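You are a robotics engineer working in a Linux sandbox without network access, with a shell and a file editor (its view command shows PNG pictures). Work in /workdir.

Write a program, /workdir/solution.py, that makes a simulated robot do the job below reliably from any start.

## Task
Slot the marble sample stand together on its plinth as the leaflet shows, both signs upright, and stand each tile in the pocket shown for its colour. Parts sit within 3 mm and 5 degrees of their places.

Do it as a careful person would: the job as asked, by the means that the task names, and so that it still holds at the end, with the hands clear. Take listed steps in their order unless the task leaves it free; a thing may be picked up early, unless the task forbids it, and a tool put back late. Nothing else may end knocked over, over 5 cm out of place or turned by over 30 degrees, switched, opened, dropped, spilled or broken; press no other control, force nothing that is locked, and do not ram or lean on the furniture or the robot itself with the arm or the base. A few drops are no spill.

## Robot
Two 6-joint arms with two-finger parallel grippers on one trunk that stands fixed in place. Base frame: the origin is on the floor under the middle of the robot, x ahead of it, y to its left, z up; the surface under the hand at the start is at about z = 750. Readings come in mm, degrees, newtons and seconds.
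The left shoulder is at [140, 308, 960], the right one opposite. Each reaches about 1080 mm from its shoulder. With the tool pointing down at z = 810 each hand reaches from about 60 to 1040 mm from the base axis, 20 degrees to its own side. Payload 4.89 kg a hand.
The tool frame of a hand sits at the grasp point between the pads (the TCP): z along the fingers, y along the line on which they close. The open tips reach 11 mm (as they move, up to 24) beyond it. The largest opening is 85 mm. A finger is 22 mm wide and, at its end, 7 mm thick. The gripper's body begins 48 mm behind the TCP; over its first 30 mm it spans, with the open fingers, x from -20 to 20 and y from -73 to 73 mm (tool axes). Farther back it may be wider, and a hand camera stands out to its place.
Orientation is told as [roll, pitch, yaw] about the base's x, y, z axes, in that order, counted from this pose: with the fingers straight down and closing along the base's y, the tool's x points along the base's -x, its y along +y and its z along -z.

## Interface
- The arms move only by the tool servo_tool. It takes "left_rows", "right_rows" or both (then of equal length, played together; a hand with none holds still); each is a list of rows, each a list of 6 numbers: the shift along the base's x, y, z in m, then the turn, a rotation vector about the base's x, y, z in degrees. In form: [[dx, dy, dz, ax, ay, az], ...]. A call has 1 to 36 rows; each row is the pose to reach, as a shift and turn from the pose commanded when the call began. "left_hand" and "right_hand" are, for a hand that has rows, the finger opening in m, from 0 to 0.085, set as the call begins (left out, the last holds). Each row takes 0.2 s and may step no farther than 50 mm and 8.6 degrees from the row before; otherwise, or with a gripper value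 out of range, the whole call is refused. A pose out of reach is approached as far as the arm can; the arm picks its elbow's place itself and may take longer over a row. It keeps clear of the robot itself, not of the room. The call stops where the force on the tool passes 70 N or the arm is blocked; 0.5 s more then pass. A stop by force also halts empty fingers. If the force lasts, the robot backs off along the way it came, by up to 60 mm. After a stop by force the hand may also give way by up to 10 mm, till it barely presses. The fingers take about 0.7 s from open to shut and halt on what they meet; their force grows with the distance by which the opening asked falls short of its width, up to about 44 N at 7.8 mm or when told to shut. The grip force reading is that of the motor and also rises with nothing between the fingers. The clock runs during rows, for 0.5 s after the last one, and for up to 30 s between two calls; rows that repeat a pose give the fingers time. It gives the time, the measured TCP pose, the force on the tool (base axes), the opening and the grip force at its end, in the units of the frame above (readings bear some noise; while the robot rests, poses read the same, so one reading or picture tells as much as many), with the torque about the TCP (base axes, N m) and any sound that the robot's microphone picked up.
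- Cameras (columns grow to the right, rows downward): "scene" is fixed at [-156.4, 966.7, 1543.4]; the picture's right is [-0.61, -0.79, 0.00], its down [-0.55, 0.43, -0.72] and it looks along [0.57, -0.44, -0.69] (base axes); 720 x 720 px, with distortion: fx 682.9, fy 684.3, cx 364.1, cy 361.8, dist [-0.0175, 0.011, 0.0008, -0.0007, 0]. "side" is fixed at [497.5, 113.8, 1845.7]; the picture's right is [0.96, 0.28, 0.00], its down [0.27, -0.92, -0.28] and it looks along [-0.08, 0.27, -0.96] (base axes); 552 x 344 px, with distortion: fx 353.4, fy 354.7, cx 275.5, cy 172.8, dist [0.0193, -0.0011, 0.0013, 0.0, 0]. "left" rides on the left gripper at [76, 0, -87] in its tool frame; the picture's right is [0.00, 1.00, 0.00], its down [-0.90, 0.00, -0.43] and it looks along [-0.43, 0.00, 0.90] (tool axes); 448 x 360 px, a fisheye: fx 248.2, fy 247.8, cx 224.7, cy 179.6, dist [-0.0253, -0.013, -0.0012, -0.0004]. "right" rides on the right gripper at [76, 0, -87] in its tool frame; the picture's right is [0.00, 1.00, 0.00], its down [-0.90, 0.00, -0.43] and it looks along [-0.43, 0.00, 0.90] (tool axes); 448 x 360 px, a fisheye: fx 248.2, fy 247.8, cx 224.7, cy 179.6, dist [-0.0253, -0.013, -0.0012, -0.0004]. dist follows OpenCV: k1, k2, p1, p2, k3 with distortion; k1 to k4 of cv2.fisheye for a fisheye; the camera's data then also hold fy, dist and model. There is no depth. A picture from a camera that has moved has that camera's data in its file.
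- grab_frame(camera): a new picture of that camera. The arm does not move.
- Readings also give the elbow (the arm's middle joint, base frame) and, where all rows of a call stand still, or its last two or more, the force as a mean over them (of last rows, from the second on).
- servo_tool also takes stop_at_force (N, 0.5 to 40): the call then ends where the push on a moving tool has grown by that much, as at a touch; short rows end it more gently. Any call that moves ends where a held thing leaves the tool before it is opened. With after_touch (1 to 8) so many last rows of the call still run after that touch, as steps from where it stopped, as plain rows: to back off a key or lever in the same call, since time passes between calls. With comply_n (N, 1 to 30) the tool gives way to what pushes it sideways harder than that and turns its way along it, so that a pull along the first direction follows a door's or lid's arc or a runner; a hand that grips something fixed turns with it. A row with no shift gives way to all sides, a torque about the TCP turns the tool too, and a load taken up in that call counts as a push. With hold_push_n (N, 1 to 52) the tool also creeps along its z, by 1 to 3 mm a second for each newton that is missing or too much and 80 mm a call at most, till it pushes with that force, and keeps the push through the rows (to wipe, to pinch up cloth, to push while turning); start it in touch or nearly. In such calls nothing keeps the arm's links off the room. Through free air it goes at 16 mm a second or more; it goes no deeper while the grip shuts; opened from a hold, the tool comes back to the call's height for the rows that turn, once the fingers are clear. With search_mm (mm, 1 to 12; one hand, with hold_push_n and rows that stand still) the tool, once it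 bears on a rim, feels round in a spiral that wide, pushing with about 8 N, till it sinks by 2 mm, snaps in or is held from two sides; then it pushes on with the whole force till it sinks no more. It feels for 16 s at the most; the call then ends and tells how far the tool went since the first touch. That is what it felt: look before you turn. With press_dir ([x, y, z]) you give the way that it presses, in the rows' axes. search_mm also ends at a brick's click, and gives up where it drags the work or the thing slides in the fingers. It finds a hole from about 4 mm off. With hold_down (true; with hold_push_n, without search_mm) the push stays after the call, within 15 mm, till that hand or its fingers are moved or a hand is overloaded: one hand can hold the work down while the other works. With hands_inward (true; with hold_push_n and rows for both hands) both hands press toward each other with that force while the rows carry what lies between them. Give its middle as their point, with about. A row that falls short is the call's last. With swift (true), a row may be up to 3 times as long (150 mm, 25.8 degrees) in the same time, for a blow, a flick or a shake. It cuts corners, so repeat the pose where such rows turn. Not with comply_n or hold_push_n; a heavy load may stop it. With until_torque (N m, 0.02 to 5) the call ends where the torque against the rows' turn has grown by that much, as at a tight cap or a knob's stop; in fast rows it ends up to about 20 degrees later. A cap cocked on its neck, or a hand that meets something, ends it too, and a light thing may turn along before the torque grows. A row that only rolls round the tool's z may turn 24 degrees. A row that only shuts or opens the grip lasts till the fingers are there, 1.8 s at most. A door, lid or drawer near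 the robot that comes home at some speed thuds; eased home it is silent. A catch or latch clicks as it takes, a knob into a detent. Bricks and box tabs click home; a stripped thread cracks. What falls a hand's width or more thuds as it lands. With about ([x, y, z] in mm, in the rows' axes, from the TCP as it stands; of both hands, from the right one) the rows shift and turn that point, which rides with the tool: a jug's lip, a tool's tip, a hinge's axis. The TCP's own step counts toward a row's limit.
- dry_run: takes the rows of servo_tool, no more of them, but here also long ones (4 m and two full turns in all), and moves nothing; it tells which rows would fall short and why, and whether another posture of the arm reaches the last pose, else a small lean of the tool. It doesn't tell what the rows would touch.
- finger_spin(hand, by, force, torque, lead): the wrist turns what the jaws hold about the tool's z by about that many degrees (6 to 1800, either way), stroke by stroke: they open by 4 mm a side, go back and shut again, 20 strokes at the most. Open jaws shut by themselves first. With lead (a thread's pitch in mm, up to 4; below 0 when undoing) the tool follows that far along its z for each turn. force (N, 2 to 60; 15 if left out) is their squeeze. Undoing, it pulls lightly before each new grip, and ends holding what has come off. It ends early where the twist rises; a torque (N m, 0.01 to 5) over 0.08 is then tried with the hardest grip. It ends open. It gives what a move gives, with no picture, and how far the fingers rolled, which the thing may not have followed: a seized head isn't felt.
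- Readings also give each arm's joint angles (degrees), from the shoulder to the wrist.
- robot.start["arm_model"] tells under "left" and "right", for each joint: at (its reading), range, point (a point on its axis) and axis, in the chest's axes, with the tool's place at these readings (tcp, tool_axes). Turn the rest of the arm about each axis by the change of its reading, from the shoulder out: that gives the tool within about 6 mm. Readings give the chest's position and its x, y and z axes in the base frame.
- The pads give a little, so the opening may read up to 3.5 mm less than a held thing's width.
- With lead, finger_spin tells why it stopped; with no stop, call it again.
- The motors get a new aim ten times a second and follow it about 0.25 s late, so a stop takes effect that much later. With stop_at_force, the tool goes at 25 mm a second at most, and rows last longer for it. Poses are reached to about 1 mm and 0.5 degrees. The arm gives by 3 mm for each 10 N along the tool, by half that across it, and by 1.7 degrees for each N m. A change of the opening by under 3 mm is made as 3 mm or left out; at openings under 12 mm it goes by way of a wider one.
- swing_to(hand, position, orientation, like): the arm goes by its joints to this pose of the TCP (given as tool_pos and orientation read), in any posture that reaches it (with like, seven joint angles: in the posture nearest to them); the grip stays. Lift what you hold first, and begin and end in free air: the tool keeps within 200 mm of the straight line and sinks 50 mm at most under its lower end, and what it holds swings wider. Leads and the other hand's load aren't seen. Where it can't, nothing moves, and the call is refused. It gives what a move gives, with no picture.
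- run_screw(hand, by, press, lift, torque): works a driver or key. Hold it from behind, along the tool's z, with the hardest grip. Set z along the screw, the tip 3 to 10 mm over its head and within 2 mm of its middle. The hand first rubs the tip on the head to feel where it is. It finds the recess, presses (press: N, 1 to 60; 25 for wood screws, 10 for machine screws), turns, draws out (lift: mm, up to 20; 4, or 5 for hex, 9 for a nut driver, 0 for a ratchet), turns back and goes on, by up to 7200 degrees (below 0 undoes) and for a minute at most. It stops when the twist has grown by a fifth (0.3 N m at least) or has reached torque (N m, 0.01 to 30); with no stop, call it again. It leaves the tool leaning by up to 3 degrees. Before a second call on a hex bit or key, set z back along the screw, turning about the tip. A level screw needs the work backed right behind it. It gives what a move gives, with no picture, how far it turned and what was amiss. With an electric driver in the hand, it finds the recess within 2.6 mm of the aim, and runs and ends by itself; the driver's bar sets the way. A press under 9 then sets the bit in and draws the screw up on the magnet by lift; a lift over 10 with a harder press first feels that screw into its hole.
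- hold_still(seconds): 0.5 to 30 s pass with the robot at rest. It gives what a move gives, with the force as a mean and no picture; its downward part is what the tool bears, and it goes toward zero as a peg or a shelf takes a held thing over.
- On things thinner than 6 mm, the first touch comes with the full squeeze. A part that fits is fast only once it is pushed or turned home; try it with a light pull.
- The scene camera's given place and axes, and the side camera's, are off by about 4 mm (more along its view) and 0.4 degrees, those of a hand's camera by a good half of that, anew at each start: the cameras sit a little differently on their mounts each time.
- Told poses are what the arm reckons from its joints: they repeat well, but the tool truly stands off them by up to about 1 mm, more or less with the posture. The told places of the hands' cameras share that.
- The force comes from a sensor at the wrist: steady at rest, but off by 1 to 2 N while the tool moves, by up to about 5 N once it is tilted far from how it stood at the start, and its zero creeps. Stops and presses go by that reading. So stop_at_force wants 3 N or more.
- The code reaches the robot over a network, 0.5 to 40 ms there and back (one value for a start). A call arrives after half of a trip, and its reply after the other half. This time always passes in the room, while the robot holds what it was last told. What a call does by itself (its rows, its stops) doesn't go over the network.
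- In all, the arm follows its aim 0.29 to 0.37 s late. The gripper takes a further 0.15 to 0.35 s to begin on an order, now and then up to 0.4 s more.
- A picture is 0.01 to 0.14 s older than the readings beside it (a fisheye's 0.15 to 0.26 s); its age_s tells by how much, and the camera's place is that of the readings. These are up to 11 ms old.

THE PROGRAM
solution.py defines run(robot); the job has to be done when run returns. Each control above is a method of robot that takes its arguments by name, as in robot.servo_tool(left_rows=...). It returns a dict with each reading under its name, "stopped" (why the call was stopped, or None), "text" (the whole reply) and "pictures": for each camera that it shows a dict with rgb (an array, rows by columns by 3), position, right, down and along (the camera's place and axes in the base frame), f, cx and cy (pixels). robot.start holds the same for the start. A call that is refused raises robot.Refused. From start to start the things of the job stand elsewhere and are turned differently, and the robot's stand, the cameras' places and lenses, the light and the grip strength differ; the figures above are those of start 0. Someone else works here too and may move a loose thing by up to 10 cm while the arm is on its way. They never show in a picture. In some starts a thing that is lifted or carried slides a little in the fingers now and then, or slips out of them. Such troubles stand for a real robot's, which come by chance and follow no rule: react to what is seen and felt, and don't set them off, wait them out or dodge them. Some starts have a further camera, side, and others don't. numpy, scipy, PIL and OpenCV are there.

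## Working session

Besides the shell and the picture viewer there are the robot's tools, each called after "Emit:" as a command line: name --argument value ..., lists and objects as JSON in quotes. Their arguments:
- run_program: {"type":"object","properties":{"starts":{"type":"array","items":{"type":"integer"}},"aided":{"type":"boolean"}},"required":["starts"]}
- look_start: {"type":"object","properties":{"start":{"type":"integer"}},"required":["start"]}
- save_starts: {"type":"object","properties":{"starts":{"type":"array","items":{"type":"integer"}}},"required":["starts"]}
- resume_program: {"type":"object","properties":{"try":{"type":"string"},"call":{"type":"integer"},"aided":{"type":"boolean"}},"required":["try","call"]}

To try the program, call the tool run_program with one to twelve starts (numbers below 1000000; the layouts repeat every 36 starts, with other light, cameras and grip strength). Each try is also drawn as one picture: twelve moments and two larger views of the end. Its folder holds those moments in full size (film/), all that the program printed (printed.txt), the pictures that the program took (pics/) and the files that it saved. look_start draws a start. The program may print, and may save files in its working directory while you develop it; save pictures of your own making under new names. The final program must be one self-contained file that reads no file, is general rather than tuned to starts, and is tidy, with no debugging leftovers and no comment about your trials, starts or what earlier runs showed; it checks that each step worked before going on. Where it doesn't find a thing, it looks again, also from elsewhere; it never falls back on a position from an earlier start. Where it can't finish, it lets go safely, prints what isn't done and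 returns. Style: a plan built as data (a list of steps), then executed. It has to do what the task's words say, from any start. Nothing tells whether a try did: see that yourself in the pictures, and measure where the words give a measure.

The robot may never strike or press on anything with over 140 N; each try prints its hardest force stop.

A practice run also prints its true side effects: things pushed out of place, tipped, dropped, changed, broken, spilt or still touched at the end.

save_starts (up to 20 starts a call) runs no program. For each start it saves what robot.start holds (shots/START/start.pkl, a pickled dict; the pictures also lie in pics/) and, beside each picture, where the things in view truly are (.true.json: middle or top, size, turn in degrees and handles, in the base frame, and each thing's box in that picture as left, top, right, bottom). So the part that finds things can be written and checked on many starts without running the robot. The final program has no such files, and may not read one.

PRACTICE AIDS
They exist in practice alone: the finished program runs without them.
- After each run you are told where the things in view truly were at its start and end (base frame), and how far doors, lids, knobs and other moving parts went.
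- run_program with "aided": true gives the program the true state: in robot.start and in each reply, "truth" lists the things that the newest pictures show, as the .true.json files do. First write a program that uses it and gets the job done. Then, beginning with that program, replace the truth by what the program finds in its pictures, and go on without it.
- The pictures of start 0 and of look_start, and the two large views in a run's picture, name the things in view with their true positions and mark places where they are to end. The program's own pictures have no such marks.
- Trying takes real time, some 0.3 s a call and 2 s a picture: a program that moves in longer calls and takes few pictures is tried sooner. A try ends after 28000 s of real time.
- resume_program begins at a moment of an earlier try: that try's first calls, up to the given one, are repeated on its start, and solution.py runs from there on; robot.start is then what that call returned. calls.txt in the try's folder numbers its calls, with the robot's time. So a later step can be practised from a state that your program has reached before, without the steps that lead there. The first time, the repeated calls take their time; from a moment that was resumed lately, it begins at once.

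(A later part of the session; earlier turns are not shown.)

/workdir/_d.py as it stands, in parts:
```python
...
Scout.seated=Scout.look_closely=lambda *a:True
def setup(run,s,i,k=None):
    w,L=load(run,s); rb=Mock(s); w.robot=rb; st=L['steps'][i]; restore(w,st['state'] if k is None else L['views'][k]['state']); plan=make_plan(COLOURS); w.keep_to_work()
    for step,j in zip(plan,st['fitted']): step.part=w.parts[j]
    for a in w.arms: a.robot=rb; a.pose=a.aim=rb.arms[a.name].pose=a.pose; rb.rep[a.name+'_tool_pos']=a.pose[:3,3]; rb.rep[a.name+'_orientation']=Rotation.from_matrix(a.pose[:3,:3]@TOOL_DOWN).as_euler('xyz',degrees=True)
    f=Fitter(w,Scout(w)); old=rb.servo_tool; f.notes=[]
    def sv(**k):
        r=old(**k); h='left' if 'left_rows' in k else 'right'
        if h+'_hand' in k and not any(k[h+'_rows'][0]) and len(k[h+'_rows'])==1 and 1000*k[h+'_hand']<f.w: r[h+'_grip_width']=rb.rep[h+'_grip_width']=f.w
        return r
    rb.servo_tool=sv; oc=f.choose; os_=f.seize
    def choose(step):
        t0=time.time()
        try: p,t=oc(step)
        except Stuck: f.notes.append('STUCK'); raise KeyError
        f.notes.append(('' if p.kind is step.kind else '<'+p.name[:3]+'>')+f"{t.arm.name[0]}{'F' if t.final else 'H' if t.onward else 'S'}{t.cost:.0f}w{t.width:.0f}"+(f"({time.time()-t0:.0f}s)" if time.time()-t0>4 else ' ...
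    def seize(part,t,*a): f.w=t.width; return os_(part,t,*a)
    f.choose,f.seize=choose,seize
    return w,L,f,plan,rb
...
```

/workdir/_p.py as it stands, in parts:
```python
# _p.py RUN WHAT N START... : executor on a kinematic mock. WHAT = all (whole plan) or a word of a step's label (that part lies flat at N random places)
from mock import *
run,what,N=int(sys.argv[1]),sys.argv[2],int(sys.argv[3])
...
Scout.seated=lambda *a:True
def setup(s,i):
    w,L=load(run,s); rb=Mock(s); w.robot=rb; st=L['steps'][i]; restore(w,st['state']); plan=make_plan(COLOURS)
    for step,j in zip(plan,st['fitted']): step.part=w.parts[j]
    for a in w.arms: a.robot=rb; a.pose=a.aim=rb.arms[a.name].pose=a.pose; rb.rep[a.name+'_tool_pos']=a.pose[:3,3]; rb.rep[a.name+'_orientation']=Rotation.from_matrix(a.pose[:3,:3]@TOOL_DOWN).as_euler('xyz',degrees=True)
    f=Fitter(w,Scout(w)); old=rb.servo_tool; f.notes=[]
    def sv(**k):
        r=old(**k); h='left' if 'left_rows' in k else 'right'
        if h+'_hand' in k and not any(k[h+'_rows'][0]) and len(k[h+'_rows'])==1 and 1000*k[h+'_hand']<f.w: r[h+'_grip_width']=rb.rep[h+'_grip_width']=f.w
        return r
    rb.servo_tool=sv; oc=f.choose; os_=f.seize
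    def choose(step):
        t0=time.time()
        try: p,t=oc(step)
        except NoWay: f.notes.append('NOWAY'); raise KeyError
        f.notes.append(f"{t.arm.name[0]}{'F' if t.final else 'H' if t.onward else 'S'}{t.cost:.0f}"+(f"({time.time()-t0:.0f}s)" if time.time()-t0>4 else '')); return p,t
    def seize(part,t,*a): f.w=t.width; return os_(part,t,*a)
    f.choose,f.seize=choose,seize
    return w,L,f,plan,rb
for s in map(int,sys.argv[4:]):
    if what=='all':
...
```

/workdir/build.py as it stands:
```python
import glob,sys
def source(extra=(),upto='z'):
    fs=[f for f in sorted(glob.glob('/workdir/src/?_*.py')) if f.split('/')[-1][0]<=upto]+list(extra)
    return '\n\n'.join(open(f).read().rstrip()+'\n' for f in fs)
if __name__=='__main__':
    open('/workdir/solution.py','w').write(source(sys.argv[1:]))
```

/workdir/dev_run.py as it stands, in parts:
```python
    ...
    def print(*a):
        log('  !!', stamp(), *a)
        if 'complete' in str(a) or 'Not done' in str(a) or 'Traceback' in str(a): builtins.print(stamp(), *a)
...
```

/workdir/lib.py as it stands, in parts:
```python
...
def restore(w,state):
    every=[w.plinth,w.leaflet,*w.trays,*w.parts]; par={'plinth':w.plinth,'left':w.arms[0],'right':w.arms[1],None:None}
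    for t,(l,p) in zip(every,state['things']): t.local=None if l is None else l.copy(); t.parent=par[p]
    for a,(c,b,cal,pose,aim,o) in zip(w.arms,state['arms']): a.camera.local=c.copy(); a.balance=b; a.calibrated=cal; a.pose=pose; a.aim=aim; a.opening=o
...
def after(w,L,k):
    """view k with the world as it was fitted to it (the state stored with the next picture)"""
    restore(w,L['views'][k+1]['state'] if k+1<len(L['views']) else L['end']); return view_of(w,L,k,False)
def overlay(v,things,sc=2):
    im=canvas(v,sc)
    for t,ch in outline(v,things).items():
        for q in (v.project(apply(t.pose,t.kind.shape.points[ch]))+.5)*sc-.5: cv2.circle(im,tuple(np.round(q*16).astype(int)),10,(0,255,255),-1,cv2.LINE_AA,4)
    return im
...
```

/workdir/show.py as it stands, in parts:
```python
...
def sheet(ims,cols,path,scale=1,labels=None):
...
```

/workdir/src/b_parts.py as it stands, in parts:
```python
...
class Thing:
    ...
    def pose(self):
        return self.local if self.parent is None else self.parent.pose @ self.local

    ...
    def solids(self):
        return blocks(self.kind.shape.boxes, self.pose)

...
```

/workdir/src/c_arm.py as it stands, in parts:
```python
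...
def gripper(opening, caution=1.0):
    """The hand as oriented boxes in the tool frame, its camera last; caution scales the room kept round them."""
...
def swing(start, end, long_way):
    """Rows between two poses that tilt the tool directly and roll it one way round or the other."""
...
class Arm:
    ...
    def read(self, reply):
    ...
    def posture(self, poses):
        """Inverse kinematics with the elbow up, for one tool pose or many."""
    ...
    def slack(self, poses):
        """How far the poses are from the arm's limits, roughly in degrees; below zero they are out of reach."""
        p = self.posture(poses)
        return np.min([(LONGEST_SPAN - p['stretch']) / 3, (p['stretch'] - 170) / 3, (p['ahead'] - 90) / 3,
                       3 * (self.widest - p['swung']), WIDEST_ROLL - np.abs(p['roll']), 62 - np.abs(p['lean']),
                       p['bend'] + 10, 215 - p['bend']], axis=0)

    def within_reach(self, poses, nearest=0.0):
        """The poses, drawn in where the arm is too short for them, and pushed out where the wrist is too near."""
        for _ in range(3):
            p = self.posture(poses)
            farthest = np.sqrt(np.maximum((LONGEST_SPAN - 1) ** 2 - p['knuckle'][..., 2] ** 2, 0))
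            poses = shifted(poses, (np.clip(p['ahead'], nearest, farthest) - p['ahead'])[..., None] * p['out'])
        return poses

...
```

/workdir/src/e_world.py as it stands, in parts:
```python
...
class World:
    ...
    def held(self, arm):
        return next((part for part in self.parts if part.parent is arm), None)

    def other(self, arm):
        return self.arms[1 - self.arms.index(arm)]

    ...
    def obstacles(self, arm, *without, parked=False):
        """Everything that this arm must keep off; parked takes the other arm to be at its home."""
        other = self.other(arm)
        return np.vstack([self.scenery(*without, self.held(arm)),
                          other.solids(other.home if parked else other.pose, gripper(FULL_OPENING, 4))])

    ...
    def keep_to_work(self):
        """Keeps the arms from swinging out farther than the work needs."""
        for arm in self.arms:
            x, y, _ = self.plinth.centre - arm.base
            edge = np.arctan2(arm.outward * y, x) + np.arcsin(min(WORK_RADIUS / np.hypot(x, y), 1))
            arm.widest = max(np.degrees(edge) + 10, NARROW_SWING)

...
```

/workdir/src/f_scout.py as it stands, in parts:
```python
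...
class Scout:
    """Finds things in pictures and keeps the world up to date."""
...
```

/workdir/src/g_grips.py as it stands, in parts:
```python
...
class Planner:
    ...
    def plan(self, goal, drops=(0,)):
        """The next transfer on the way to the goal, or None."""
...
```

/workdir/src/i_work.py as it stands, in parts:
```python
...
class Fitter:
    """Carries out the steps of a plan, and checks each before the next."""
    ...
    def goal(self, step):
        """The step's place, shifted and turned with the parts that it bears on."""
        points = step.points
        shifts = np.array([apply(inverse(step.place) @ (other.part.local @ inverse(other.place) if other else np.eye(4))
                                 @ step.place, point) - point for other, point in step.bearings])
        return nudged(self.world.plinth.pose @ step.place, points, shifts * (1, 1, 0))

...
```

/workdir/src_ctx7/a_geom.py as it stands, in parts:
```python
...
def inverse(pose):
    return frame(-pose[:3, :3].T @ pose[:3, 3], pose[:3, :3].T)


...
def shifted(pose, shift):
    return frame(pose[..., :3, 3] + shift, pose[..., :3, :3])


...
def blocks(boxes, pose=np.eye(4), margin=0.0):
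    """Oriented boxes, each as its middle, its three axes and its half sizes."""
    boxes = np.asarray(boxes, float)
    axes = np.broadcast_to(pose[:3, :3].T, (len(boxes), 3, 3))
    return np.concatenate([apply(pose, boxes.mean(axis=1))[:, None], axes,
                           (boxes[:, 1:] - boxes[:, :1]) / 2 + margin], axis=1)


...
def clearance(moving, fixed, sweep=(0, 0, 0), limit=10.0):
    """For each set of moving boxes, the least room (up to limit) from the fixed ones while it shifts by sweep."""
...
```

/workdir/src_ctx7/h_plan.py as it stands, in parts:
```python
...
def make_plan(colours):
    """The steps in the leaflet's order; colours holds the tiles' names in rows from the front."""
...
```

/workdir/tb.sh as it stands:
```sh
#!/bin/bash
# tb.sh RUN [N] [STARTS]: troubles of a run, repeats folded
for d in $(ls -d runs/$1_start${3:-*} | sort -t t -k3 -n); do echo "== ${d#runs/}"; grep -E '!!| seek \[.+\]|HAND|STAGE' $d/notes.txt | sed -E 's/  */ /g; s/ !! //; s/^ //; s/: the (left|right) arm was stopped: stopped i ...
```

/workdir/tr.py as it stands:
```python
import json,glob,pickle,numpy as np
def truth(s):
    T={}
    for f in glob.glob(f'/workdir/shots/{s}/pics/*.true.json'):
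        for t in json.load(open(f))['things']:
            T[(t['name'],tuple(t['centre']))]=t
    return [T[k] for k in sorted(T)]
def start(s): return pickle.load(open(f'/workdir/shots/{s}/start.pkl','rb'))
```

```bash
cd /workdir && python - <<'E'
s=open('_p.py').read()
head=s[:s.index('from mock')]+"from _d import *\nrun,what,N=int(sys.argv[1]),sys.argv[2],int(sys.argv[3])\n"
body=s[s.index('for s in map(int,sys.argv[4:])'):].replace('setup(s,','setup(run,s,')
open('_p.py','w').write(head+body)
E
(timeout 570 python _p.py 15 all 0 21 18 12 15 4 > /tmp/o1 2>&1 & timeout 570 python _p.py 14 all 0 $(ls -d runs/014_start* | sed 's/.*start//' | head -7) > /tmp/o2 2>&1; wait); cat /tmp/o1 /tmp/o2 | sed -E 's/w[0-9]+//g' | cut -c1-200
```

```text
21 rF1|lF5|rF0|lF1|lF0|lS12rF3|rF0|rF2|lF0|rF5|lF1|lF3|lF5|lF0|rF0|lS9lF5| 484s
18 lF1|lF0|lF1|lF1|lF0|lS11lF4|lF0|lF0|lF0|lF5|lF0|lF0|lF5|lF0|lF0|lF5| 486s
12 rF1|rF0|lF3|rF1|lF0|rF3|rF0|rF0|lF0|rF5|lF1|lF2|rF5|rF0|rF0|lS9rF5| 493s
15 lF1|lF0|lF0|lF1|lF0|lF0|lF0|lF0|lF0|lF5|lF0|lF0|lF5|lF0|lF0|lF5| 403s
4 lF1|lF0|lF0|lF1|lF0|lF0|lF0|lF0|lF0|lF5|lF0|lF0|lF5|lF0|lF0|lF5| 387s
0 lF1|lF0|lF0|lF1|lF0|lS11lF3|lF0|lF0|lF0|lF5|lF0|lF0|lF5|lF0|lF0|lF5| 471s
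1 rF1|rF0|lF2|lF1|rF0|lF3|rF0|rF0|lF0|rF5|lF1|lF1|rF5|rF0|rF0|lF11| 452s
11 rF1|rF3|lF3|lF1|lF0|lF0|rF0|rF3|lF0|lF5|lF3|lF2|rF8|rF3|rF5|lF11| 482s
14 lF5|lF0|lF0|lF1|lF0|lF1|lF0|lF0|lF0|lF5|lF0|lF0|lF5|lF0|lF0|lF5| 447s
19 lF1|lF0|lF0|lF1|lF0|lF0|lF0|lF0|lF0|lF5|lF0|lF0|lF5|lF0|lF0|lF5| 403s
2 lF1|lF1|lF1|lF1|lF0|lS12lF3|lF0|lF2|lF2|lF8|lF2|lF2|lF8|lF2|lF2|lF8| 481s
26 lF1|lF0|lF0|lF1|lF0|lF0|lF0|lF0|lF0|lF5|lF0|lF0|lF5|lF0|lF0|lF5| 485s
```

```bash
cd /workdir && python build.py dev_log.py dev_drop.py dev_run.py && python -c "import ast;ast.parse(open('solution.py').read())"
```

```text
(no output)
```

Emit:
run_program --starts '[29,31,32,33,34,35]' --aided true

```text
start 29: the program ran to its end; ended at 1051 s after 569 calls; force stops 0; side effects: ms green was dropped, not set down; ms white was dropped, not set down; ms orange was dropped, not set down; ms plate was dropped, not set down; ms cheek0 was dropped, not set down; ms rail2 was dropped, not set down; picture: runs/017_start29/film.png
truly, at the start (base frame, mm): slate plinth middle [579.0, 449.0, 760.0], turned 57.0 degrees; stepped side middle [579.0, 847.0, 829.0], turned -92.0 degrees; stepped side middle [546.0, 41.0, 829.0], turned -86.0 degrees; sample rail middle [396.0, 754.0, 774.0], turned -92.0 degrees; white marble tile middle [570.0, 218.0, 784.0], turned -86.0 degrees; pink marble tile middle [521.0, 769.0, 784.0], turned -92.0 degrees; yellow marble tile middle [516.0, 119.0, 784.0], turned -86.0 degrees; sample rail middle [453.0, 752.0, 774.0], turned -92.0 degrees; red marble tile middle [588.0, 672.0, 784.0], turned -92.0 degrees; green marble tile middle [451.0, 210.0, 784.0], turned -86.0 degrees; blue marble tile middle [591.0, 767.0, 784.0], turned -92.0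 degrees; sample rail middle [379.0, 80.0, 774.0], turned -68.0 degrees; orange marble tile middle [576.0, 123.0, 784.0], turned -86.0 degrees; purple marble tile middle [511.0, 214.0, 784.0], turned -86.0 degrees; black marble tile middle [518.0, 674.0, 784.0], turned -92.0 degrees; header sign middle [640.0, 147.0, 779.0], turned -86.0 degrees
truly, at the end (base frame, mm): slate plinth middle [579.0, 449.0, 760.0], turned 57.0 degrees; stepped side middle [633.0, 543.0, 833.0], turned 57.0 degrees; stepped side middle [514.0, 363.0, 833.0], turned 56.0 degrees; sample rail middle [610.0, 428.0, 787.0], turned -124.0 degrees; white marble tile middle [574.0, 374.0, 816.0], turned -123.0 degrees; pink marble tile middle [610.0, 429.0, 816.0], turned -124.0 degrees; yellow marble tile middle [646.0, 483.0, 816.0], turned 56.0 degrees; sample rail middle [580.0, 448.0, 811.0], turned 57.0 degrees; red marble tile middle [544.0, 393.0, 840.0], turned -123.0 degrees; green marble tile middle [580.0, 448.0, 840.0], turned -124.0 degrees; blue marble tile middle [616.0, 503.0, 840.0], turned 56.0 degrees; sample rail middle [550.0, 468.0, 835.0], turned 57.0 degrees; orange marble tile middle [513.0, 413.0, 864.0], turned -124.0 degrees; purple marble tile middle [550.0, 468.0, 864.0], turned 57.0 degrees; black marble tile middle [586.0, 523.0, 864.0], turned -124.0 degrees; header sign middle [529.0, 482.0, 911.0], turned 57.0 degrees
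[1050s #569 v165] The stand is complete.

start 31: the program ran to its end; ended at 1356 s after 654 calls; force stops 0; side effects: none; picture: runs/017_start31/film.png
truly, at the start (base frame, mm): slate plinth middle [499.0, 482.0, 760.0], turned -91.0 degrees; stepped side middle [543.0, 894.0, 829.0], turned -101.0 degrees; stepped side middle [508.0, 105.0, 829.0], turned -90.0 degrees; sample rail middle [347.0, 831.0, 774.0], turned -101.0 degrees; white marble tile middle [543.0, 280.0, 784.0], turned -90.0 degrees; pink marble tile middle [474.0, 827.0, 784.0], turned -101.0 degrees; yellow marble tile middle [483.0, 185.0, 784.0], turned -90.0 degrees; sample rail middle [403.0, 820.0, 774.0], turned -101.0 degrees; red marble tile middle [524.0, 720.0, 784.0], turned -101.0 degrees; green marble tile middle [423.0, 280.0, 784.0], turned -90.0 degrees; blue marble tile middle [542.0, 813.0, 784.0], turned -101.0 degrees; sample rail middle [337.0, 145.0, 774.0], turned -113.0 degrees; orange marble tile middle [543.0, 185.0, 784.0], turned -90.0 degrees; purple marble tile middle [483.0, 280.0, 784.0], turned -90.0 degrees; black marble tile middle [455.0, 733.0, 784.0], turned -101.0 degrees; header sign middle [608.0, 205.0, 779.0], turned -90.0 degrees
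truly, at the end (base frame, mm): slate plinth middle [499.0, 483.0, 760.0], turned -90.0 degrees; stepped side middle [506.0, 592.0, 833.0], turned -90.0 degrees; stepped side middle [505.0, 375.0, 833.0], turned -90.0 degrees; sample rail middle [557.0, 516.0, 813.0], turned 110.0 degrees; white marble tile middle [543.0, 280.0, 784.0], turned -90.0 degrees; pink marble tile middle [474.0, 827.0, 784.0], turned -101.0 degrees; yellow marble tile middle [483.0, 185.0, 784.0], turned -90.0 degrees; sample rail middle [497.0, 483.0, 812.0], turned 90.0 degrees; red marble tile middle [524.0, 720.0, 784.0], turned -101.0 degrees; green marble tile middle [423.0, 280.0, 784.0], turned -90.0 degrees; blue marble tile middle [542.0, 813.0, 784.0], turned -101.0 degrees; sample rail middle [461.0, 483.0, 788.0], turned -90.0 degrees; orange marble tile middle [543.0, 185.0, 784.0], turned -90.0 degrees; purple marble tile middle [483.0, 280.0, 784.0], turned -90.0 degrees; black marble tile middle [455.0, 733.0, 784.0], turned -101.0 degrees; header sign middle [608.0, 205.0, 779.0], turned -90.0 degrees
[1356s #654 v195] Not done: the back rail, the header sign, the orange tile, the black tile, the purple tile, the red tile, the blue tile, the green tile, the white tile, the yellow tile, the pink tile

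start 32: the program ran to its end; ended at 209 s after 79 calls; force stops 1, the hardest at 70 N; side effects: ms plate is still touched; picture: runs/017_start32/film.png
truly, at the start (base frame, mm): slate plinth middle [441.0, 452.0, 760.0], turned -84.0 degrees; stepped side middle [466.0, 850.0, 829.0], turned -93.0 degrees; stepped side middle [442.0, 49.0, 829.0], turned -97.0 degrees; sample rail middle [278.0, 827.0, 774.0], turned -91.0 degrees; white marble tile middle [496.0, 218.0, 784.0], turned -97.0 degrees; pink marble tile middle [406.0, 774.0, 784.0], turned -93.0 degrees; yellow marble tile middle [426.0, 131.0, 784.0], turned -97.0 degrees; sample rail middle [337.0, 758.0, 774.0], turned -93.0 degrees; red marble tile middle [471.0, 675.0, 784.0], turned -93.0 degrees; green marble tile middle [377.0, 232.0, 784.0], turned -97.0 degrees; blue marble tile middle [476.0, 770.0, 784.0], turned -93.0 degrees; sample rail middle [309.0, 164.0, 774.0], turned -97.0 degrees; orange marble tile middle [486.0, 124.0, 784.0], turned -97.0 degrees; purple marble tile middle [437.0, 225.0, 784.0], turned -97.0 degrees; black marble tile middle [401.0, 679.0, 784.0], turned -93.0 degrees; header sign middle [552.0, 136.0, 779.0], turned -97.0 degrees
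truly, at the end (base frame, mm): slate plinth middle [441.0, 452.0, 760.0], turned -84.0 degrees; stepped side middle [466.0, 850.0, 829.0], turned -93.0 degrees; stepped side middle [442.0, 49.0, 829.0], turned -97.0 degrees; sample rail middle [278.0, 827.0, 774.0], turned -91.0 degrees; white marble tile middle [496.0, 218.0, 784.0], turned -97.0 degrees; pink marble tile middle [406.0, 774.0, 784.0], turned -93.0 degrees; yellow marble tile middle [426.0, 131.0, 784.0], turned -97.0 degrees; sample rail middle [337.0, 758.0, 774.0], turned -93.0 degrees; red marble tile middle [471.0, 675.0, 784.0], turned -93.0 degrees; green marble tile middle [377.0, 232.0, 784.0], turned -97.0 degrees; blue marble tile middle [476.0, 770.0, 784.0], turned -93.0 degrees; sample rail middle [309.0, 164.0, 774.0], turned -97.0 degrees; orange marble tile middle [486.0, 124.0, 784.0], turned -97.0 degrees; purple marble tile middle [437.0, 225.0, 784.0], turned -97.0 degrees; black marble tile middle [401.0, 679.0, 784.0], turned -93.0 degrees; header sign middle [552.0, 136.0, 779.0], turned -97.0 degrees
[209s #79 v18] Not done: the brass plate, the left side, the right side, the front rail, the middle rail, the back rail, the header sign, the orange tile, the black tile, the purple tile, the red tile, the blue tile, the green tile, the white tile, the yellow tile, the pink tile

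start 33: the program ran to its end; ended at 214 s after 94 calls; force stops 0; side effects: ms plate is still touched; picture: runs/017_start33/film.png
truly, at the start (base frame, mm): slate plinth middle [514.0, 494.0, 760.0], turned -87.0 degrees; stepped side middle [548.0, 884.0, 829.0], turned -99.0 degrees; stepped side middle [494.0, 102.0, 829.0], turned -93.0 degrees; sample rail middle [322.0, 760.0, 774.0], turned -103.0 degrees; white marble tile middle [538.0, 275.0, 784.0], turned -93.0 degrees; pink marble tile middle [481.0, 814.0, 784.0], turned -99.0 degrees; yellow marble tile middle [473.0, 183.0, 784.0], turned -93.0 degrees; sample rail middle [410.0, 805.0, 774.0], turned -99.0 degrees; red marble tile middle [534.0, 709.0, 784.0], turned -99.0 degrees; green marble tile middle [418.0, 281.0, 784.0], turned -93.0 degrees; blue marble tile middle [550.0, 803.0, 784.0], turned -99.0 degrees; sample rail middle [331.0, 215.0, 774.0], turned -112.0 degrees; orange marble tile middle [533.0, 180.0, 784.0], turned -93.0 degrees; purple marble tile middle [478.0, 278.0, 784.0], turned -93.0 degrees; black marble tile middle [465.0, 721.0, 784.0], turned -99.0 degrees; header sign middle [599.0, 197.0, 779.0], turned -93.0 degrees
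truly, at the end (base frame, mm): slate plinth middle [514.0, 494.0, 760.0], turned -87.0 degrees; stepped side middle [548.0, 884.0, 829.0], turned -99.0 degrees; stepped side middle [494.0, 102.0, 829.0], turned -93.0 degrees; sample rail middle [322.0, 760.0, 774.0], turned -103.0 degrees; white marble tile middle [538.0, 275.0, 784.0], turned -93.0 degrees; pink marble tile middle [481.0, 814.0, 784.0], turned -99.0 degrees; yellow marble tile middle [473.0, 183.0, 784.0], turned -93.0 degrees; sample rail middle [410.0, 805.0, 774.0], turned -99.0 degrees; red marble tile middle [534.0, 709.0, 784.0], turned -99.0 degrees; green marble tile middle [418.0, 281.0, 784.0], turned -93.0 degrees; blue marble tile middle [550.0, 803.0, 784.0], turned -99.0 degrees; sample rail middle [330.0, 215.0, 774.0], turned -112.0 degrees; orange marble tile middle [533.0, 180.0, 784.0], turned -93.0 degrees; purple marble tile middle [478.0, 278.0, 784.0], turned -93.0 degrees; black marble tile middle [465.0, 721.0, 784.0], turned -99.0 degrees; header sign middle [599.0, 197.0, 779.0], turned -93.0 degrees
[214s #94 v18] Not done: the brass plate, the left side, the right side, the front rail, the middle rail, the back rail, the header sign, the orange tile, the black tile, the purple tile, the red tile, the blue tile, the green tile, the white tile, the yellow tile, the pink tile

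start 34: the program ran to its end; ended at 666 s after 338 calls; force stops 0; side effects: ms sign was dropped, not set down; ms cheek1 was dropped, not set down; ms plate was dropped, not set down; ms rail1 was dropped, not set down; picture: runs/017_start34/film.png
truly, at the start (base frame, mm): slate plinth middle [612.0, 355.0, 760.0], turned 172.0 degrees; stepped side middle [643.0, 767.0, 829.0], turned -86.0 degrees; stepped side middle [614.0, -8.0, 829.0], turned -86.0 degrees; sample rail middle [440.0, 611.0, 774.0], turned -85.0 degrees; white marble tile middle [637.0, 169.0, 784.0], turned -86.0 degrees; pink marble tile middle [593.0, 683.0, 784.0], turned -86.0 degrees; yellow marble tile middle [584.0, 70.0, 784.0], turned -86.0 degrees; sample rail middle [522.0, 697.0, 774.0], turned 86.0 degrees; red marble tile middle [669.0, 593.0, 784.0], turned -86.0 degrees; green marble tile middle [517.0, 161.0, 784.0], turned -86.0 degrees; blue marble tile middle [663.0, 688.0, 784.0], turned -86.0 degrees; sample rail middle [463.0, 82.0, 774.0], turned -86.0 degrees; orange marble tile middle [644.0, 74.0, 784.0], turned -86.0 degrees; purple marble tile middle [577.0, 165.0, 784.0], turned -86.0 degrees; black marble tile middle [599.0, 589.0, 784.0], turned -86.0 degrees; header sign middle [707.0, 99.0, 779.0], turned -86.0 degrees
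truly, at the end (base frame, mm): slate plinth middle [612.0, 355.0, 760.0], turned 172.0 degrees; stepped side middle [504.0, 365.0, 833.0], turned 171.0 degrees; stepped side middle [718.0, 333.0, 833.0], turned 172.0 degrees; sample rail middle [618.0, 393.0, 787.0], turned -8.0 degrees; white marble tile middle [637.0, 168.0, 784.0], turned -85.0 degrees; pink marble tile middle [593.0, 683.0, 784.0], turned -86.0 degrees; yellow marble tile middle [584.0, 70.0, 784.0], turned -86.0 degrees; sample rail middle [607.0, 321.0, 835.0], turned -8.0 degrees; red marble tile middle [669.0, 593.0, 784.0], turned -86.0 degrees; green marble tile middle [517.0, 161.0, 784.0], turned -86.0 degrees; blue marble tile middle [663.0, 688.0, 784.0], turned -86.0 degrees; sample rail middle [612.0, 357.0, 811.0], turned 172.0 degrees; orange marble tile middle [644.0, 74.0, 784.0], turned -86.0 degrees; purple marble tile middle [577.0, 165.0, 784.0], turned -86.0 degrees; black marble tile middle [599.0, 589.0, 784.0], turned -86.0 degrees; header sign middle [465.0, 244.0, 763.0], turned 11.0 degrees
[666s #338 v87] Not done: the header sign, the orange tile, the black tile, the purple tile, the red tile, the blue tile, the green tile, the white tile, the yellow tile, the pink tile

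start 35: the program ran to its end; ended at 1253 s after 603 calls; force stops 0; side effects: none; picture: runs/017_start35/film.png
truly, at the start (base frame, mm): slate plinth middle [469.0, 500.0, 760.0], turned -120.0 degrees; stepped side middle [493.0, 895.0, 829.0], turned -90.0 degrees; stepped side middle [457.0, 100.0, 829.0], turned -90.0 degrees; sample rail middle [296.0, 759.0, 774.0], turned 93.0 degrees; white marble tile middle [492.0, 275.0, 784.0], turned -90.0 degrees; pink marble tile middle [438.0, 815.0, 784.0], turned -90.0 degrees; yellow marble tile middle [432.0, 180.0, 784.0], turned -90.0 degrees; sample rail middle [370.0, 795.0, 774.0], turned -90.0 degrees; red marble tile middle [508.0, 720.0, 784.0], turned -90.0 degrees; green marble tile middle [372.0, 275.0, 784.0], turned -90.0 degrees; blue marble tile middle [508.0, 815.0, 784.0], turned -90.0 degrees; sample rail middle [312.0, 200.0, 774.0], turned -90.0 degrees; orange marble tile middle [492.0, 180.0, 784.0], turned -90.0 degrees; purple marble tile middle [432.0, 275.0, 784.0], turned -90.0 degrees; black marble tile middle [438.0, 720.0, 784.0], turned -90.0 degrees; header sign middle [557.0, 200.0, 779.0], turned -90.0 degrees
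truly, at the end (base frame, mm): slate plinth middle [469.0, 500.0, 760.0], turned -120.0 degrees; stepped side middle [408.0, 620.0, 772.0], turned -30.0 degrees; stepped side middle [574.0, 395.0, 834.0], turned -120.0 degrees; sample rail middle [296.0, 759.0, 774.0], turned 93.0 degrees; white marble tile middle [492.0, 275.0, 784.0], turned -90.0 degrees; pink marble tile middle [438.0, 815.0, 784.0], turned -90.0 degrees; yellow marble tile middle [432.0, 180.0, 784.0], turned -90.0 degrees; sample rail middle [361.0, 795.0, 774.0], turned -95.0 degrees; red marble tile middle [508.0, 720.0, 784.0], turned -90.0 degrees; green marble tile middle [372.0, 275.0, 784.0], turned -90.0 degrees; blue marble tile middle [508.0, 815.0, 784.0], turned -90.0 degrees; sample rail middle [379.0, 605.0, 872.0], turned 54.0 degrees; orange marble tile middle [492.0, 180.0, 784.0], turned -90.0 degrees; purple marble tile middle [442.0, 275.0, 784.0], turned -90.0 degrees; black marble tile middle [438.0, 720.0, 784.0], turned -90.0 degrees; header sign middle [557.0, 200.0, 779.0], turned -90.0 degrees
[1253s #603 v197] Not done: the left side, the right side, the front rail, the middle rail, the back rail, the header sign, the orange tile, the black tile, the purple tile, the red tile, the blue tile, the green tile, the white tile, the yellow tile, the pink tile
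```

```bash
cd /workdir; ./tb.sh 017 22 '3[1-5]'
```

```text
== 017_start31
[87s v10] brass plate: DEV DROP at (433.2 443.9 949.3)
[111s v15] brass plate l HAND c20.7 w26
[146s v18] brass plate r STAGE c6.2 w5
[151s v18] brass plate: right arm finds no free way
[153s v18] brass plate r STAGE c6.6 w5
[272s v36] right side: DEV DROP at (505.6 296.7 915.2)
2x [275s v37] right side: side slid
[308s v44] right side: it does not sit in its place
[420s v62] middle rail: DEV DROP at (485.1 510.8 944.0)
2x [531s v71] middle rail: middle rail does not go in
[587s v74] middle rail l STAGE c5.1 w22
2x [695s v83] middle rail: middle rail does not go in
[743s v86] middle rail l STAGE c4.6 w22
[772s v92] middle rail: row 4 (left hand): force on tool changed by as much as was asked
[846s v106] middle rail: row 6 (left hand): force on tool changed by as much as was asked
[915s v118] middle rail: row 7 (left hand): force on tool changed by as much as was asked
[969s v128] middle rail: row 5 (left hand): force on tool changed by as much as was asked
2x [1003s v134] middle rail: row 3 (left hand): force on tool changed by as much as was asked
[1067s v146] middle rail: row 4 (left hand): force on tool changed by as much as was asked
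[1104s v152] middle rail: row 3 (left hand): force on tool changed by as much as was asked
[1144s v159] middle rail: rail slid
2x [1168s v163] back rail: no way is found to take back rail
== 017_start32
[88s v10] brass plate: DEV DROP at (360.7 147.5 949.3)
[109s v15] brass plate l HAND c16.5 w5
[149s v18] brass plate r HAND c17.3 w5
[162s v18] brass plate: row 12 (right hand): force on tool passed its limit at 70 N (readings are fr
[164s v18] brass plate r HAND c17.3 w5
[164s v18] brass plate: right arm finds no free way
[168s v18] brass plate r HAND c17.3 w5
[168s v18] brass plate: right arm finds no free way
[172s v18] brass plate r HAND c17.3 w5
[172s v18] brass plate: right arm finds no free way
[176s v18] brass plate r HAND c17.3 w5
[176s v18] brass plate: right arm finds no free way
[180s v18] brass plate r HAND c17.3 w5
[180s v18] brass plate: right arm finds no free way
[184s v18] brass plate r HAND c17.3 w5
[184s v18] brass plate: right arm finds no free way
3x [188s v18] brass plate: no way is found to take brass plate
[200s v18] GAVE UP brass plate could not be fitted
[200s v18] brass plate could not be fitted
[209s v18] right arm finds no way back
[209s v18] Not done: brass plate, left side, right side, front rail, middle rail, back rail, header 
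== 017_start33
[89s v10] brass plate: DEV DROP at (413.2 211.0 948.8)
[112s v15] brass plate l HAND c19.6 w26
[152s v18] brass plate r STAGE c6.4 w5
[157s v18] brass plate: right arm finds no free way
[158s v18] brass plate r STAGE c7.5 w5
[158s v18] brass plate: right arm finds no free way
[160s v18] brass plate r STAGE c14.4 w5
[160s v18] brass plate: right arm finds no free way
[162s v18] brass plate r STAGE c15.5 w5
[162s v18] brass plate: right arm finds no free way
[164s v18] brass plate r STAGE c22.4 w5
[164s v18] brass plate: right arm finds no free way
[166s v18] brass plate r STAGE c23.5 w5
[166s v18] brass plate: right arm finds no free way
[168s v18] brass plate r STAGE c30.4 w5
[168s v18] brass plate: right arm finds no free way
[170s v18] brass plate r STAGE c31.5 w5
[170s v18] brass plate: right arm finds no free way
[172s v18] brass plate r STAGE c38.4 w5
[172s v18] brass plate: right arm finds no free way
[175s v18] brass plate r STAGE c39.5 w5
[175s v18] brass plate: right arm finds no free way
== 017_start34
[91s v10] brass plate: DEV DROP at (520.0 49.8 915.3)
[175s v23] left side: DEV DROP at (630.0 63.2 1012.3)
[220s v29] left side: row 5 (left hand): held thing left tool
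[282s v39] right side l STAGE c8.7 w52
[463s v65] back rail: DEV DROP at (543.7 602.6 944.3)
[544s v77] header sign: DEV DROP at (625.2 257.5 961.0)
[566s v82] header sign l HAND c23.9 w50
[599s v85] header sign r STAGE c7.9 w6
[602s v85] header sign: right arm finds no free way
[603s v85] header sign r STAGE c15.9 w6
[603s v85] header sign: right arm finds no free way
[605s v85] header sign r STAGE c23.9 w6
[605s v85] header sign: right arm finds no free way
[607s v85] header sign r STAGE c31.9 w6
[607s v85] header sign: right arm finds no free way
[609s v85] header sign r STAGE c39.9 w6
[609s v85] header sign: right arm finds no free way
[611s v85] header sign r STAGE c47.9 w6
[611s v85] header sign: right arm finds no free way
[613s v85] header sign r STAGE c55.9 w6
[613s v85] header sign: right arm finds no free way
[615s v85] header sign r STAGE c63.9 w6
== 017_start35
[94s v10] brass plate: DEV DROP at (382.3 287.8 948.9)
[115s v15] brass plate <rail> l STAGE c9.7 w22
[166s v22] brass plate: brass plate is not where it was
[224s v33] brass plate l HAND c18.9 w26
[255s v36] brass plate r STAGE c7.4 w5
[343s v48] left side: DEV DROP at (523.8 627.6 1011.1)
3x [409s v60] left side: it does not sit in its place
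2x [646s v103] left side: left side does not go in
[693s v106] left side l STAGE c4.8 w10
2x [750s v115] left side: left side does not go in
[802s v118] left side l STAGE c4.8 w10
[806s v119] left side: side slid
[808s v119] left side l STAGE c5.8 w10
[832s v124] left side: side is not where it was
2x [1012s v153] left side: left side does not go in
[1026s v156] left side l STAGE c4.7 w10
[1031s v157] left side: side slid
[1032s v157] left side l STAGE c5.8 w10
2x [1083s v166] left side: left side does not go in
[1097s v169] left side l STAGE c4.7 w10
[1102s v170] left side: side slid
[1104s v170] left side l STAGE c5.7 w10
```

```bash
cd /workdir && cat > _r.py <<'E'
# _r.py RUN START STEP : the state at the end of a run's stuck phase (view k+1 or end); why the route to the stage fails
from _d import *
def why(w,a,goal,o):
    load=w.held(a); hand=np.vstack([gripper(round(o)),gripper(round(a.opening))[:10]]+([blocks(load.kind.shape.boxes,load.local)] if load else [])); fixed=w.obstacles(a); b=w.other(a)
    names=['table']+sum([[t.name]*len(t.solids) for t in w.things if t is not load],[]); names+=['otherarm']*(len(fixed)-len(names))
    for n,T in (('start',a.aim),('goal',goal)):
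        p=a.posture(T); print(n,T[:3,3].round(),T[:3,2].round(2),{k:round(float(p[k])) for k in('ahead','stretch','swung','bend','lean','roll')},a.slack(T).round(1))
    for level in (max(a.aim[2,3],goal[2,3]),1050,1150):
        ends=[shifted(pose,max(level-pose[2,3],0)*Z) for pose in (a.aim,goal)]
        for lw in (0,1):
            P=a.within_reach(np.array([ends[0]]+swing(*ends,lw))); p=a.posture(P); j=a.slack(P).argmin(); S=a.solids(P,hand)
            c=[clearance(S,f[None],limit=40).min() for f in fixed]; m=int(np.argmin(c))
            print(round(level),lw,len(P),'slack',a.slack(P).min().round(1),'at',j,{k:round(float(p[k][j])) for k in('stretch','bend','lean','roll')},'droll',np.abs(np.diff(p['roll'])).max().round(),names[m],round(c[m]))
if __name__=='__main__':
    run,s,i=map(int,sys.argv[1:4]); w,L=load(run,s); end=L['end']; w.keep_to_work(); plan=make_plan(COLOURS)
    for step,j in zip(plan,L['steps'][i]['fitted']): step.part=w.parts[j]
    print([(a.name,a.aim[:3,3].round(),w.held(a) and w.held(a).name) for a in w.arms])
    f=Fitter(w,Scout(w)); part,t=f.choose(plan[i]); a=t.arm; print(t.cost,t.final,t.onward is not None,t.target[:3,3].round())
    why(w,a,shifted(t.target@inverse(part.local),10*Z),a.opening)
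E
python _r.py 17 33 0; tail -4 runs/017_start33/notes.txt | cut -c1-150;  tail -4 runs/017_start34/notes.txt | cut -c1-150; sed -n '/HAND/,$p' runs/017_start32/notes.txt | head -12 | cut -c1-220
```

```text
[('left', array([ 460.,  286., 1100.]), None), ('right', array([ 460., -286., 1100.]), 'brass plate')]
8.860189849483332 False False [379. 404. 750.]
start [ 460. -286. 1100.] [ 0. -0. -1.] {'ahead': 300, 'stretch': 486, 'swung': 0, 'bend': 95, 'lean': 0, 'roll': 0} 45.0
goal [354. 389. 793.] [ 0.53  0.3  -0.79] {'ahead': 656, 'stretch': 657, 'swung': -67, 'bend': 162, 'lean': -22, 'roll': -31} 40.4
1100 0 18 slack 30.2 at 17 {'stretch': 713, 'bend': 129, 'lean': -22, 'roll': -31} droll 4.0 otherarm -41
1100 1 48 slack -5.8 at 20 {'stretch': 509, 'bend': 118, 'lean': -2, 'roll': -177} droll 351.0 otherarm -49
1050 0 18 slack 36.2 at 17 {'stretch': 695, 'bend': 135, 'lean': -22, 'roll': -31} droll 4.0 otherarm -35
1050 1 48 slack -5.8 at 20 {'stretch': 495, 'bend': 121, 'lean': -2, 'roll': -177} droll 351.0 otherarm -26
1150 0 18 slack 23.2 at 17 {'stretch': 735, 'bend': 122, 'lean': -22, 'roll': -31} droll 4.0 otherarm -39
1150 1 48 slack -5.8 at 20 {'stretch': 544, 'bend': 110, 'lean': -2, 'roll': -177} droll 351.0 otherarm -54
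  !! [200s #86 v18] the brass plate: the right arm finds no free way
  !! [202s #87 v18] GAVE UP the brass plate could not be fitted
  !! [202s #87 v18] the brass plate could not be fitted
  !! [214s #94 v18] Not done: the brass plate, the left side, the right side, the front rail, the middle rail, the back rail, the header sign, the ora
  !! [644s #327 v85] the header sign could not be fitted
   [650s #331 v86] in hand 0.59 (0.1 -0.1 0.1)(0.1 -0.0 -0.1)  ERR(-0.9 0.8 0.3)t59/47
   [652s #333 v87] in hand 0.65 (-0.0 -0.1 -0.0)(-0.0 -0.0 -0.1)  ERR(-0.6 0.0 0.7)t59/47
  !! [666s #338 v87] Not done: the header sign, the orange tile, the black tile, the purple tile, the red tile, the blue tile, the green tile, the whi
[109s #44 v15] the brass plate l HAND c16.5 w5 drop0.0 tip (0.0 0.0 13.0) way (0.0 0.0 1.0)
   [118s #47 v16] confirm 0.55 (-0.1 0.9 0.1)(-0.0 0.0 -0.1) z4.0 tilt0.0 
   [120s #49 v17] confirm 0.58 (0.3 -0.4 0.0)(-0.0 -0.0 -0.8) z4.0 tilt0.0 
   [126s #52 v17] held w4.9 F (-0.2 -0.1 -1.1)
   [134s #55 v18] in hand 0.69 (0.0 0.1 -0.0)(-0.1 0.0 0.0)  
   [149s #60 v18] handed w4.9 F (-3.9 0.6 -4.1)
[149s #60 v18] the brass plate r HAND c17.3 w5 drop0.0 tip (29.8 0.0 8.8) way (-0.3 0.0 -1.0)
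   [162s #63] stopped: stopped in row 12 (right hand): the force on the tool passed its limit at 70 N (the readings are from after the stop) (hand on the other arm); the commanded pose is now the measured one
  !! [162s #63 v18] the brass plate: the left arm was stopped: stopped in row 12 (right hand): the force on the tool passed its limit at 70 N (the readings are from after the stop) (hand on the other arm); the commanded 
[164s #64 v18] the brass plate r HAND c17.3 w5 drop0.0 tip (29.8 0.0 8.8) way (-0.3 0.0 -1.0)
  !! [164s #64 v18] the brass plate: the right arm finds no free way
[168s #65 v18] the brass plate r HAND c17.3 w5 drop0.0 tip (29.8 0.0 8.8) way (-0.3 0.0 -1.0)
```

```bash
cd /workdir && python - <<'E'
from _r import *
w,L=load(17,32); l,r=w.arms
restore(w,L['views'][18]['state'])
for st in (L['views'][18]['state'],L['end']):
    restore(w,st)
    for a in w.arms:
        p=a.posture(a.pose); print(a.name,a.pose[:3,3].round(),a.pose[:3,2].round(2),{k:round(float(p[k])) for k in('ahead','stretch','swung','bend','lean','roll')})
A,B=(a.solids(a.pose,gripper(20)) for a in w.arms); print(clearance(A,B,limit=200))
E
python - <<'E'
import cv2,glob,numpy as np
fs=sorted(glob.glob('runs/017_start32/film/*.png')); print([f.split('/')[-1] for f in fs])
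cv2.imwrite('v/a.png',np.hstack([cv2.imread(f)[:,120:520] for f in fs[7:11]]))
E
```

```text
left [436. 476. 992.] [ 0.23 -0.97 -0.05] {'ahead': 405, 'stretch': 429, 'swung': 60, 'bend': 46, 'lean': -43, 'roll': 153}
right [ 460. -286. 1100.] [ 0.    0.01 -1.  ] {'ahead': 299, 'stretch': 485, 'swung': 0, 'bend': 95, 'lean': 0, 'roll': 0}
left [ 460.  286. 1103.] [-0.01 -0.01 -1.  ] {'ahead': 302, 'stretch': 490, 'swung': 0, 'bend': 94, 'lean': 0, 'roll': 0}
right [ 429.  428. 1017.] [-0.11  0.98 -0.15] {'ahead': 692, 'stretch': 692, 'swung': -46, 'bend': 200, 'lean': 49, 'roll': -141}
-27.71194689168522
['00_0s.png', '01_11s.png', '02_25s.png', '03_71s.png', '04_83s.png', '05_96s.png', '06_109s.png', '07_123s.png', '08_139s.png', '09_164s.png', '10_188s.png', '11_209s.png']
```

View /workdir/v/a.png

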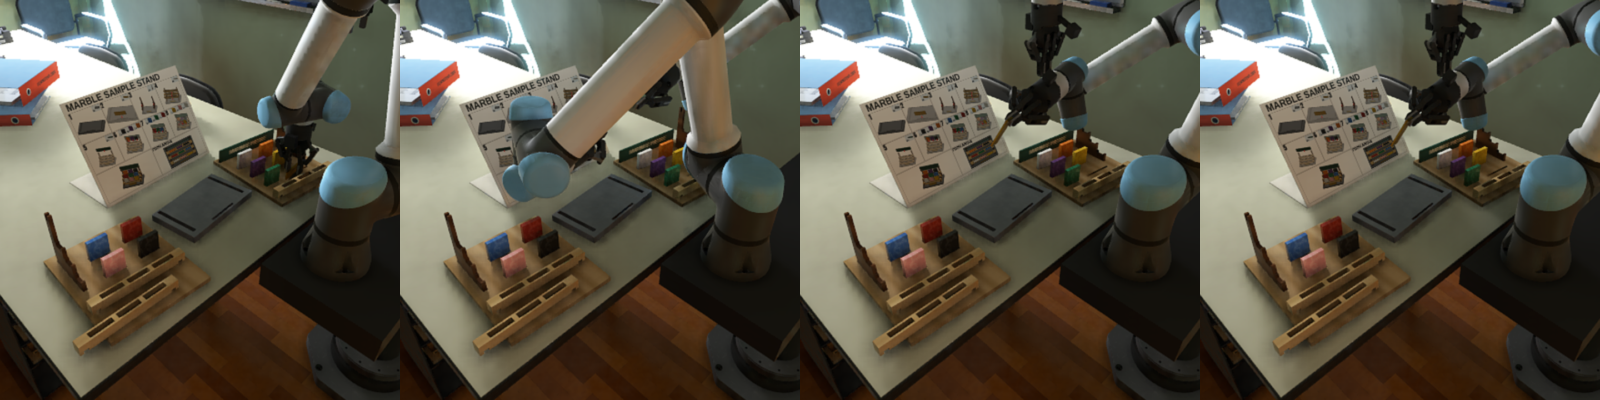

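```bash
cd /workdir && sed -n '/middle rail: DEV DROP/,$p' runs/017_start31/notes.txt | sed 's/  */ /g; s/-0\.0/0/g; s/0\.0/0/g' | cut -c1-140 | grep -v 'give' | head -14; echo; sed -n '/left side: DEV DROP/,$p' runs/017_start35/notes.txt | sed 's/  */ /g; s/-0\.0/0/g; s/0\.0/0/g' | cut -c1-140 | head -22; python - <<'E'
from lib import *
ims=[]
for s,ks in ((31,(63,65,69)),(35,(49,51,57))):
    w,L=load(17,s)
    for k in ks: v=after(w,L,k); v.rgb=255*(v.rgb/255)**.75; ims.append(overlay(v,w.things,1.4))
sheet(ims,3,'v/a.png')
E
```

```text
 !! [420s #213 v62] the middle rail: DEV DROP at (485.1 510.8 944.0)
 [439s #223 v66] seek []
[439s #223 v66] the middle rail l final c1.3 w22 drop0 tip (30 0 17.0) way (0 0 -1.0)
 [444s #225 v67] confirm 0.74 (-0.1 0.1 0)(0 0 0.1) z11.8 tilt0 ERR(0.5 -0.2 0.3)t0/0
 [446s #227 v68] confirm 0.77 (0.1 0.1 0)(0 0 0) z11.8 tilt0 ERR(0.6 -0.1 0.3)t0/0
 [451s #230 v68] held w22.0 F (0.2 -0.2 -0.8)
 [458s #233 v69] in hand 0.86 (0.1 0.1 -0.3)(0 -0.1 0) ERR(-0.2 0.2 0.4)t0/0
 [458s #233 v69] stand 0.79 (-0.8 -0.4 0.1)(0 0 0.2)
 [461s #235 v70] in hand 0.90 (0.3 0 -0.1)(0 -0.1 0.1) ERR(0.2 0 0.7)t0/0
 [461s #235 v70] stand 0.83 (0.8 0.1 0.3)(0 0 -0.1)
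 [528s #258 v71] in hand 0.76 (-2.0 0 -2.9)(0 7.1 -0.1) ERR(0.7 -0.1 -6.3)t8/0 ERR(-0.7 -0.1 0.4)t8/7
 !! [531s #259 v71] the middle rail: the middle rail does not go in
[532s #260 v71] the middle rail l final c10.5 w22 drop0 tip (31.4 -0.1 13.8) way (0.1 0 -1.0)
 [534s #262 v72] in hand 0.88 (-0.1 0 0)(0 0 0) ERR(-1.3 0.4 1.4)t0/0

 !! [343s #154 v48] the left side: DEV DROP at (523.8 627.6 1011.1)
 [361s #163 v52] seek []
[361s #163 v52] the left side l final c0.2 w10 drop0 tip (0 26.0 50) way (0 0.1 -1.0)
 [368s #166 v53] confirm 0.70 (0 0 -0.1)(0 0 0.4) z3.9 tilt0 ERR(0.7 -0.5 -0.1)t0/0
 [370s #168 v54] confirm 0.69 (0.1 0.1 0)(0 0 0.1) z3.9 tilt0 ERR(0.8 -0.4 -0.1)t0/0
 [379s #171 v54] held w10 F (0 0.2 -1.1)
 [383s #173 v55] in hand 0.80 (-0.1 0.3 -0.2)(-0.1 0 0.1) ERR(-0.2 -0.5 0.3)t0/0
 [383s #173 v55] stand 0.70 (-0.1 -0.1 -0.2)(0 0 0.1)
 [386s #175 v56] in hand 0.75 (0.3 0 -0.2)(0 0.1 0) ERR(0.1 -0.9 -0.2)t1/0
 [386s #175 v56] stand 0.75 (-0.3 -0.2 0.2)(0 0 0)
 [388s #176 v56] give 0.3 F (1.8 -0.4 0.3) M (0.4 -2.0 -0.4) at (-0.1 1.0 10.6 -0.8 1.0 10.7)
 [390s #177 v56] give 0.7 F (3.5 -1.6 2.0) M (-0.3 -0.5 -0.7) at (0 2.2 7.3 -0.7 2.2 7.6)
 [392s #178 v56] give 3.6 F (-0.9 -0.5 11.3) M (-1.7 -1.2 -0.7) at (-0.2 1.5 3.3 -0.9 1.5 4.0)
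 [392s #179 v57] in hand 0.32 (0.1 0.2 -0.2)(0 0.1 0) ERR(0.2 -10.9 -11.9)t20/0
 [401s #183 v58] stand 0.42 (0.8 -0.1 -0.3)(0 0 0)
 [401s #183 v58] seat the left side None 0.22/0.31 (0.1 0.1 0)(0 0 0) ERR(0.8 -12.3 -16.1)t20/0
 [405s #185 v59] stand 0.53 (-0.2 0.2 -0.3)(0 0 0.1)
 [405s #185 v59] seat the left side None 0.10/0.22 (0.1 0.1 0)(0 0 0) ERR(0.7 -12.3 -16.3)t20/0
 [409s #187 v60] stand 0.48 (0.6 -0.9 0.9)(0 0 -0.1)
 [409s #187 v60] seat the left side None 0.20/0.20 (0.1 0 0)(0 0 0) ERR(1.3 -13.1 -15.5)t20/0
 !! [409s #187 v60] the left side: it does not sit in its place
 [441s #201 v66] seek []
```

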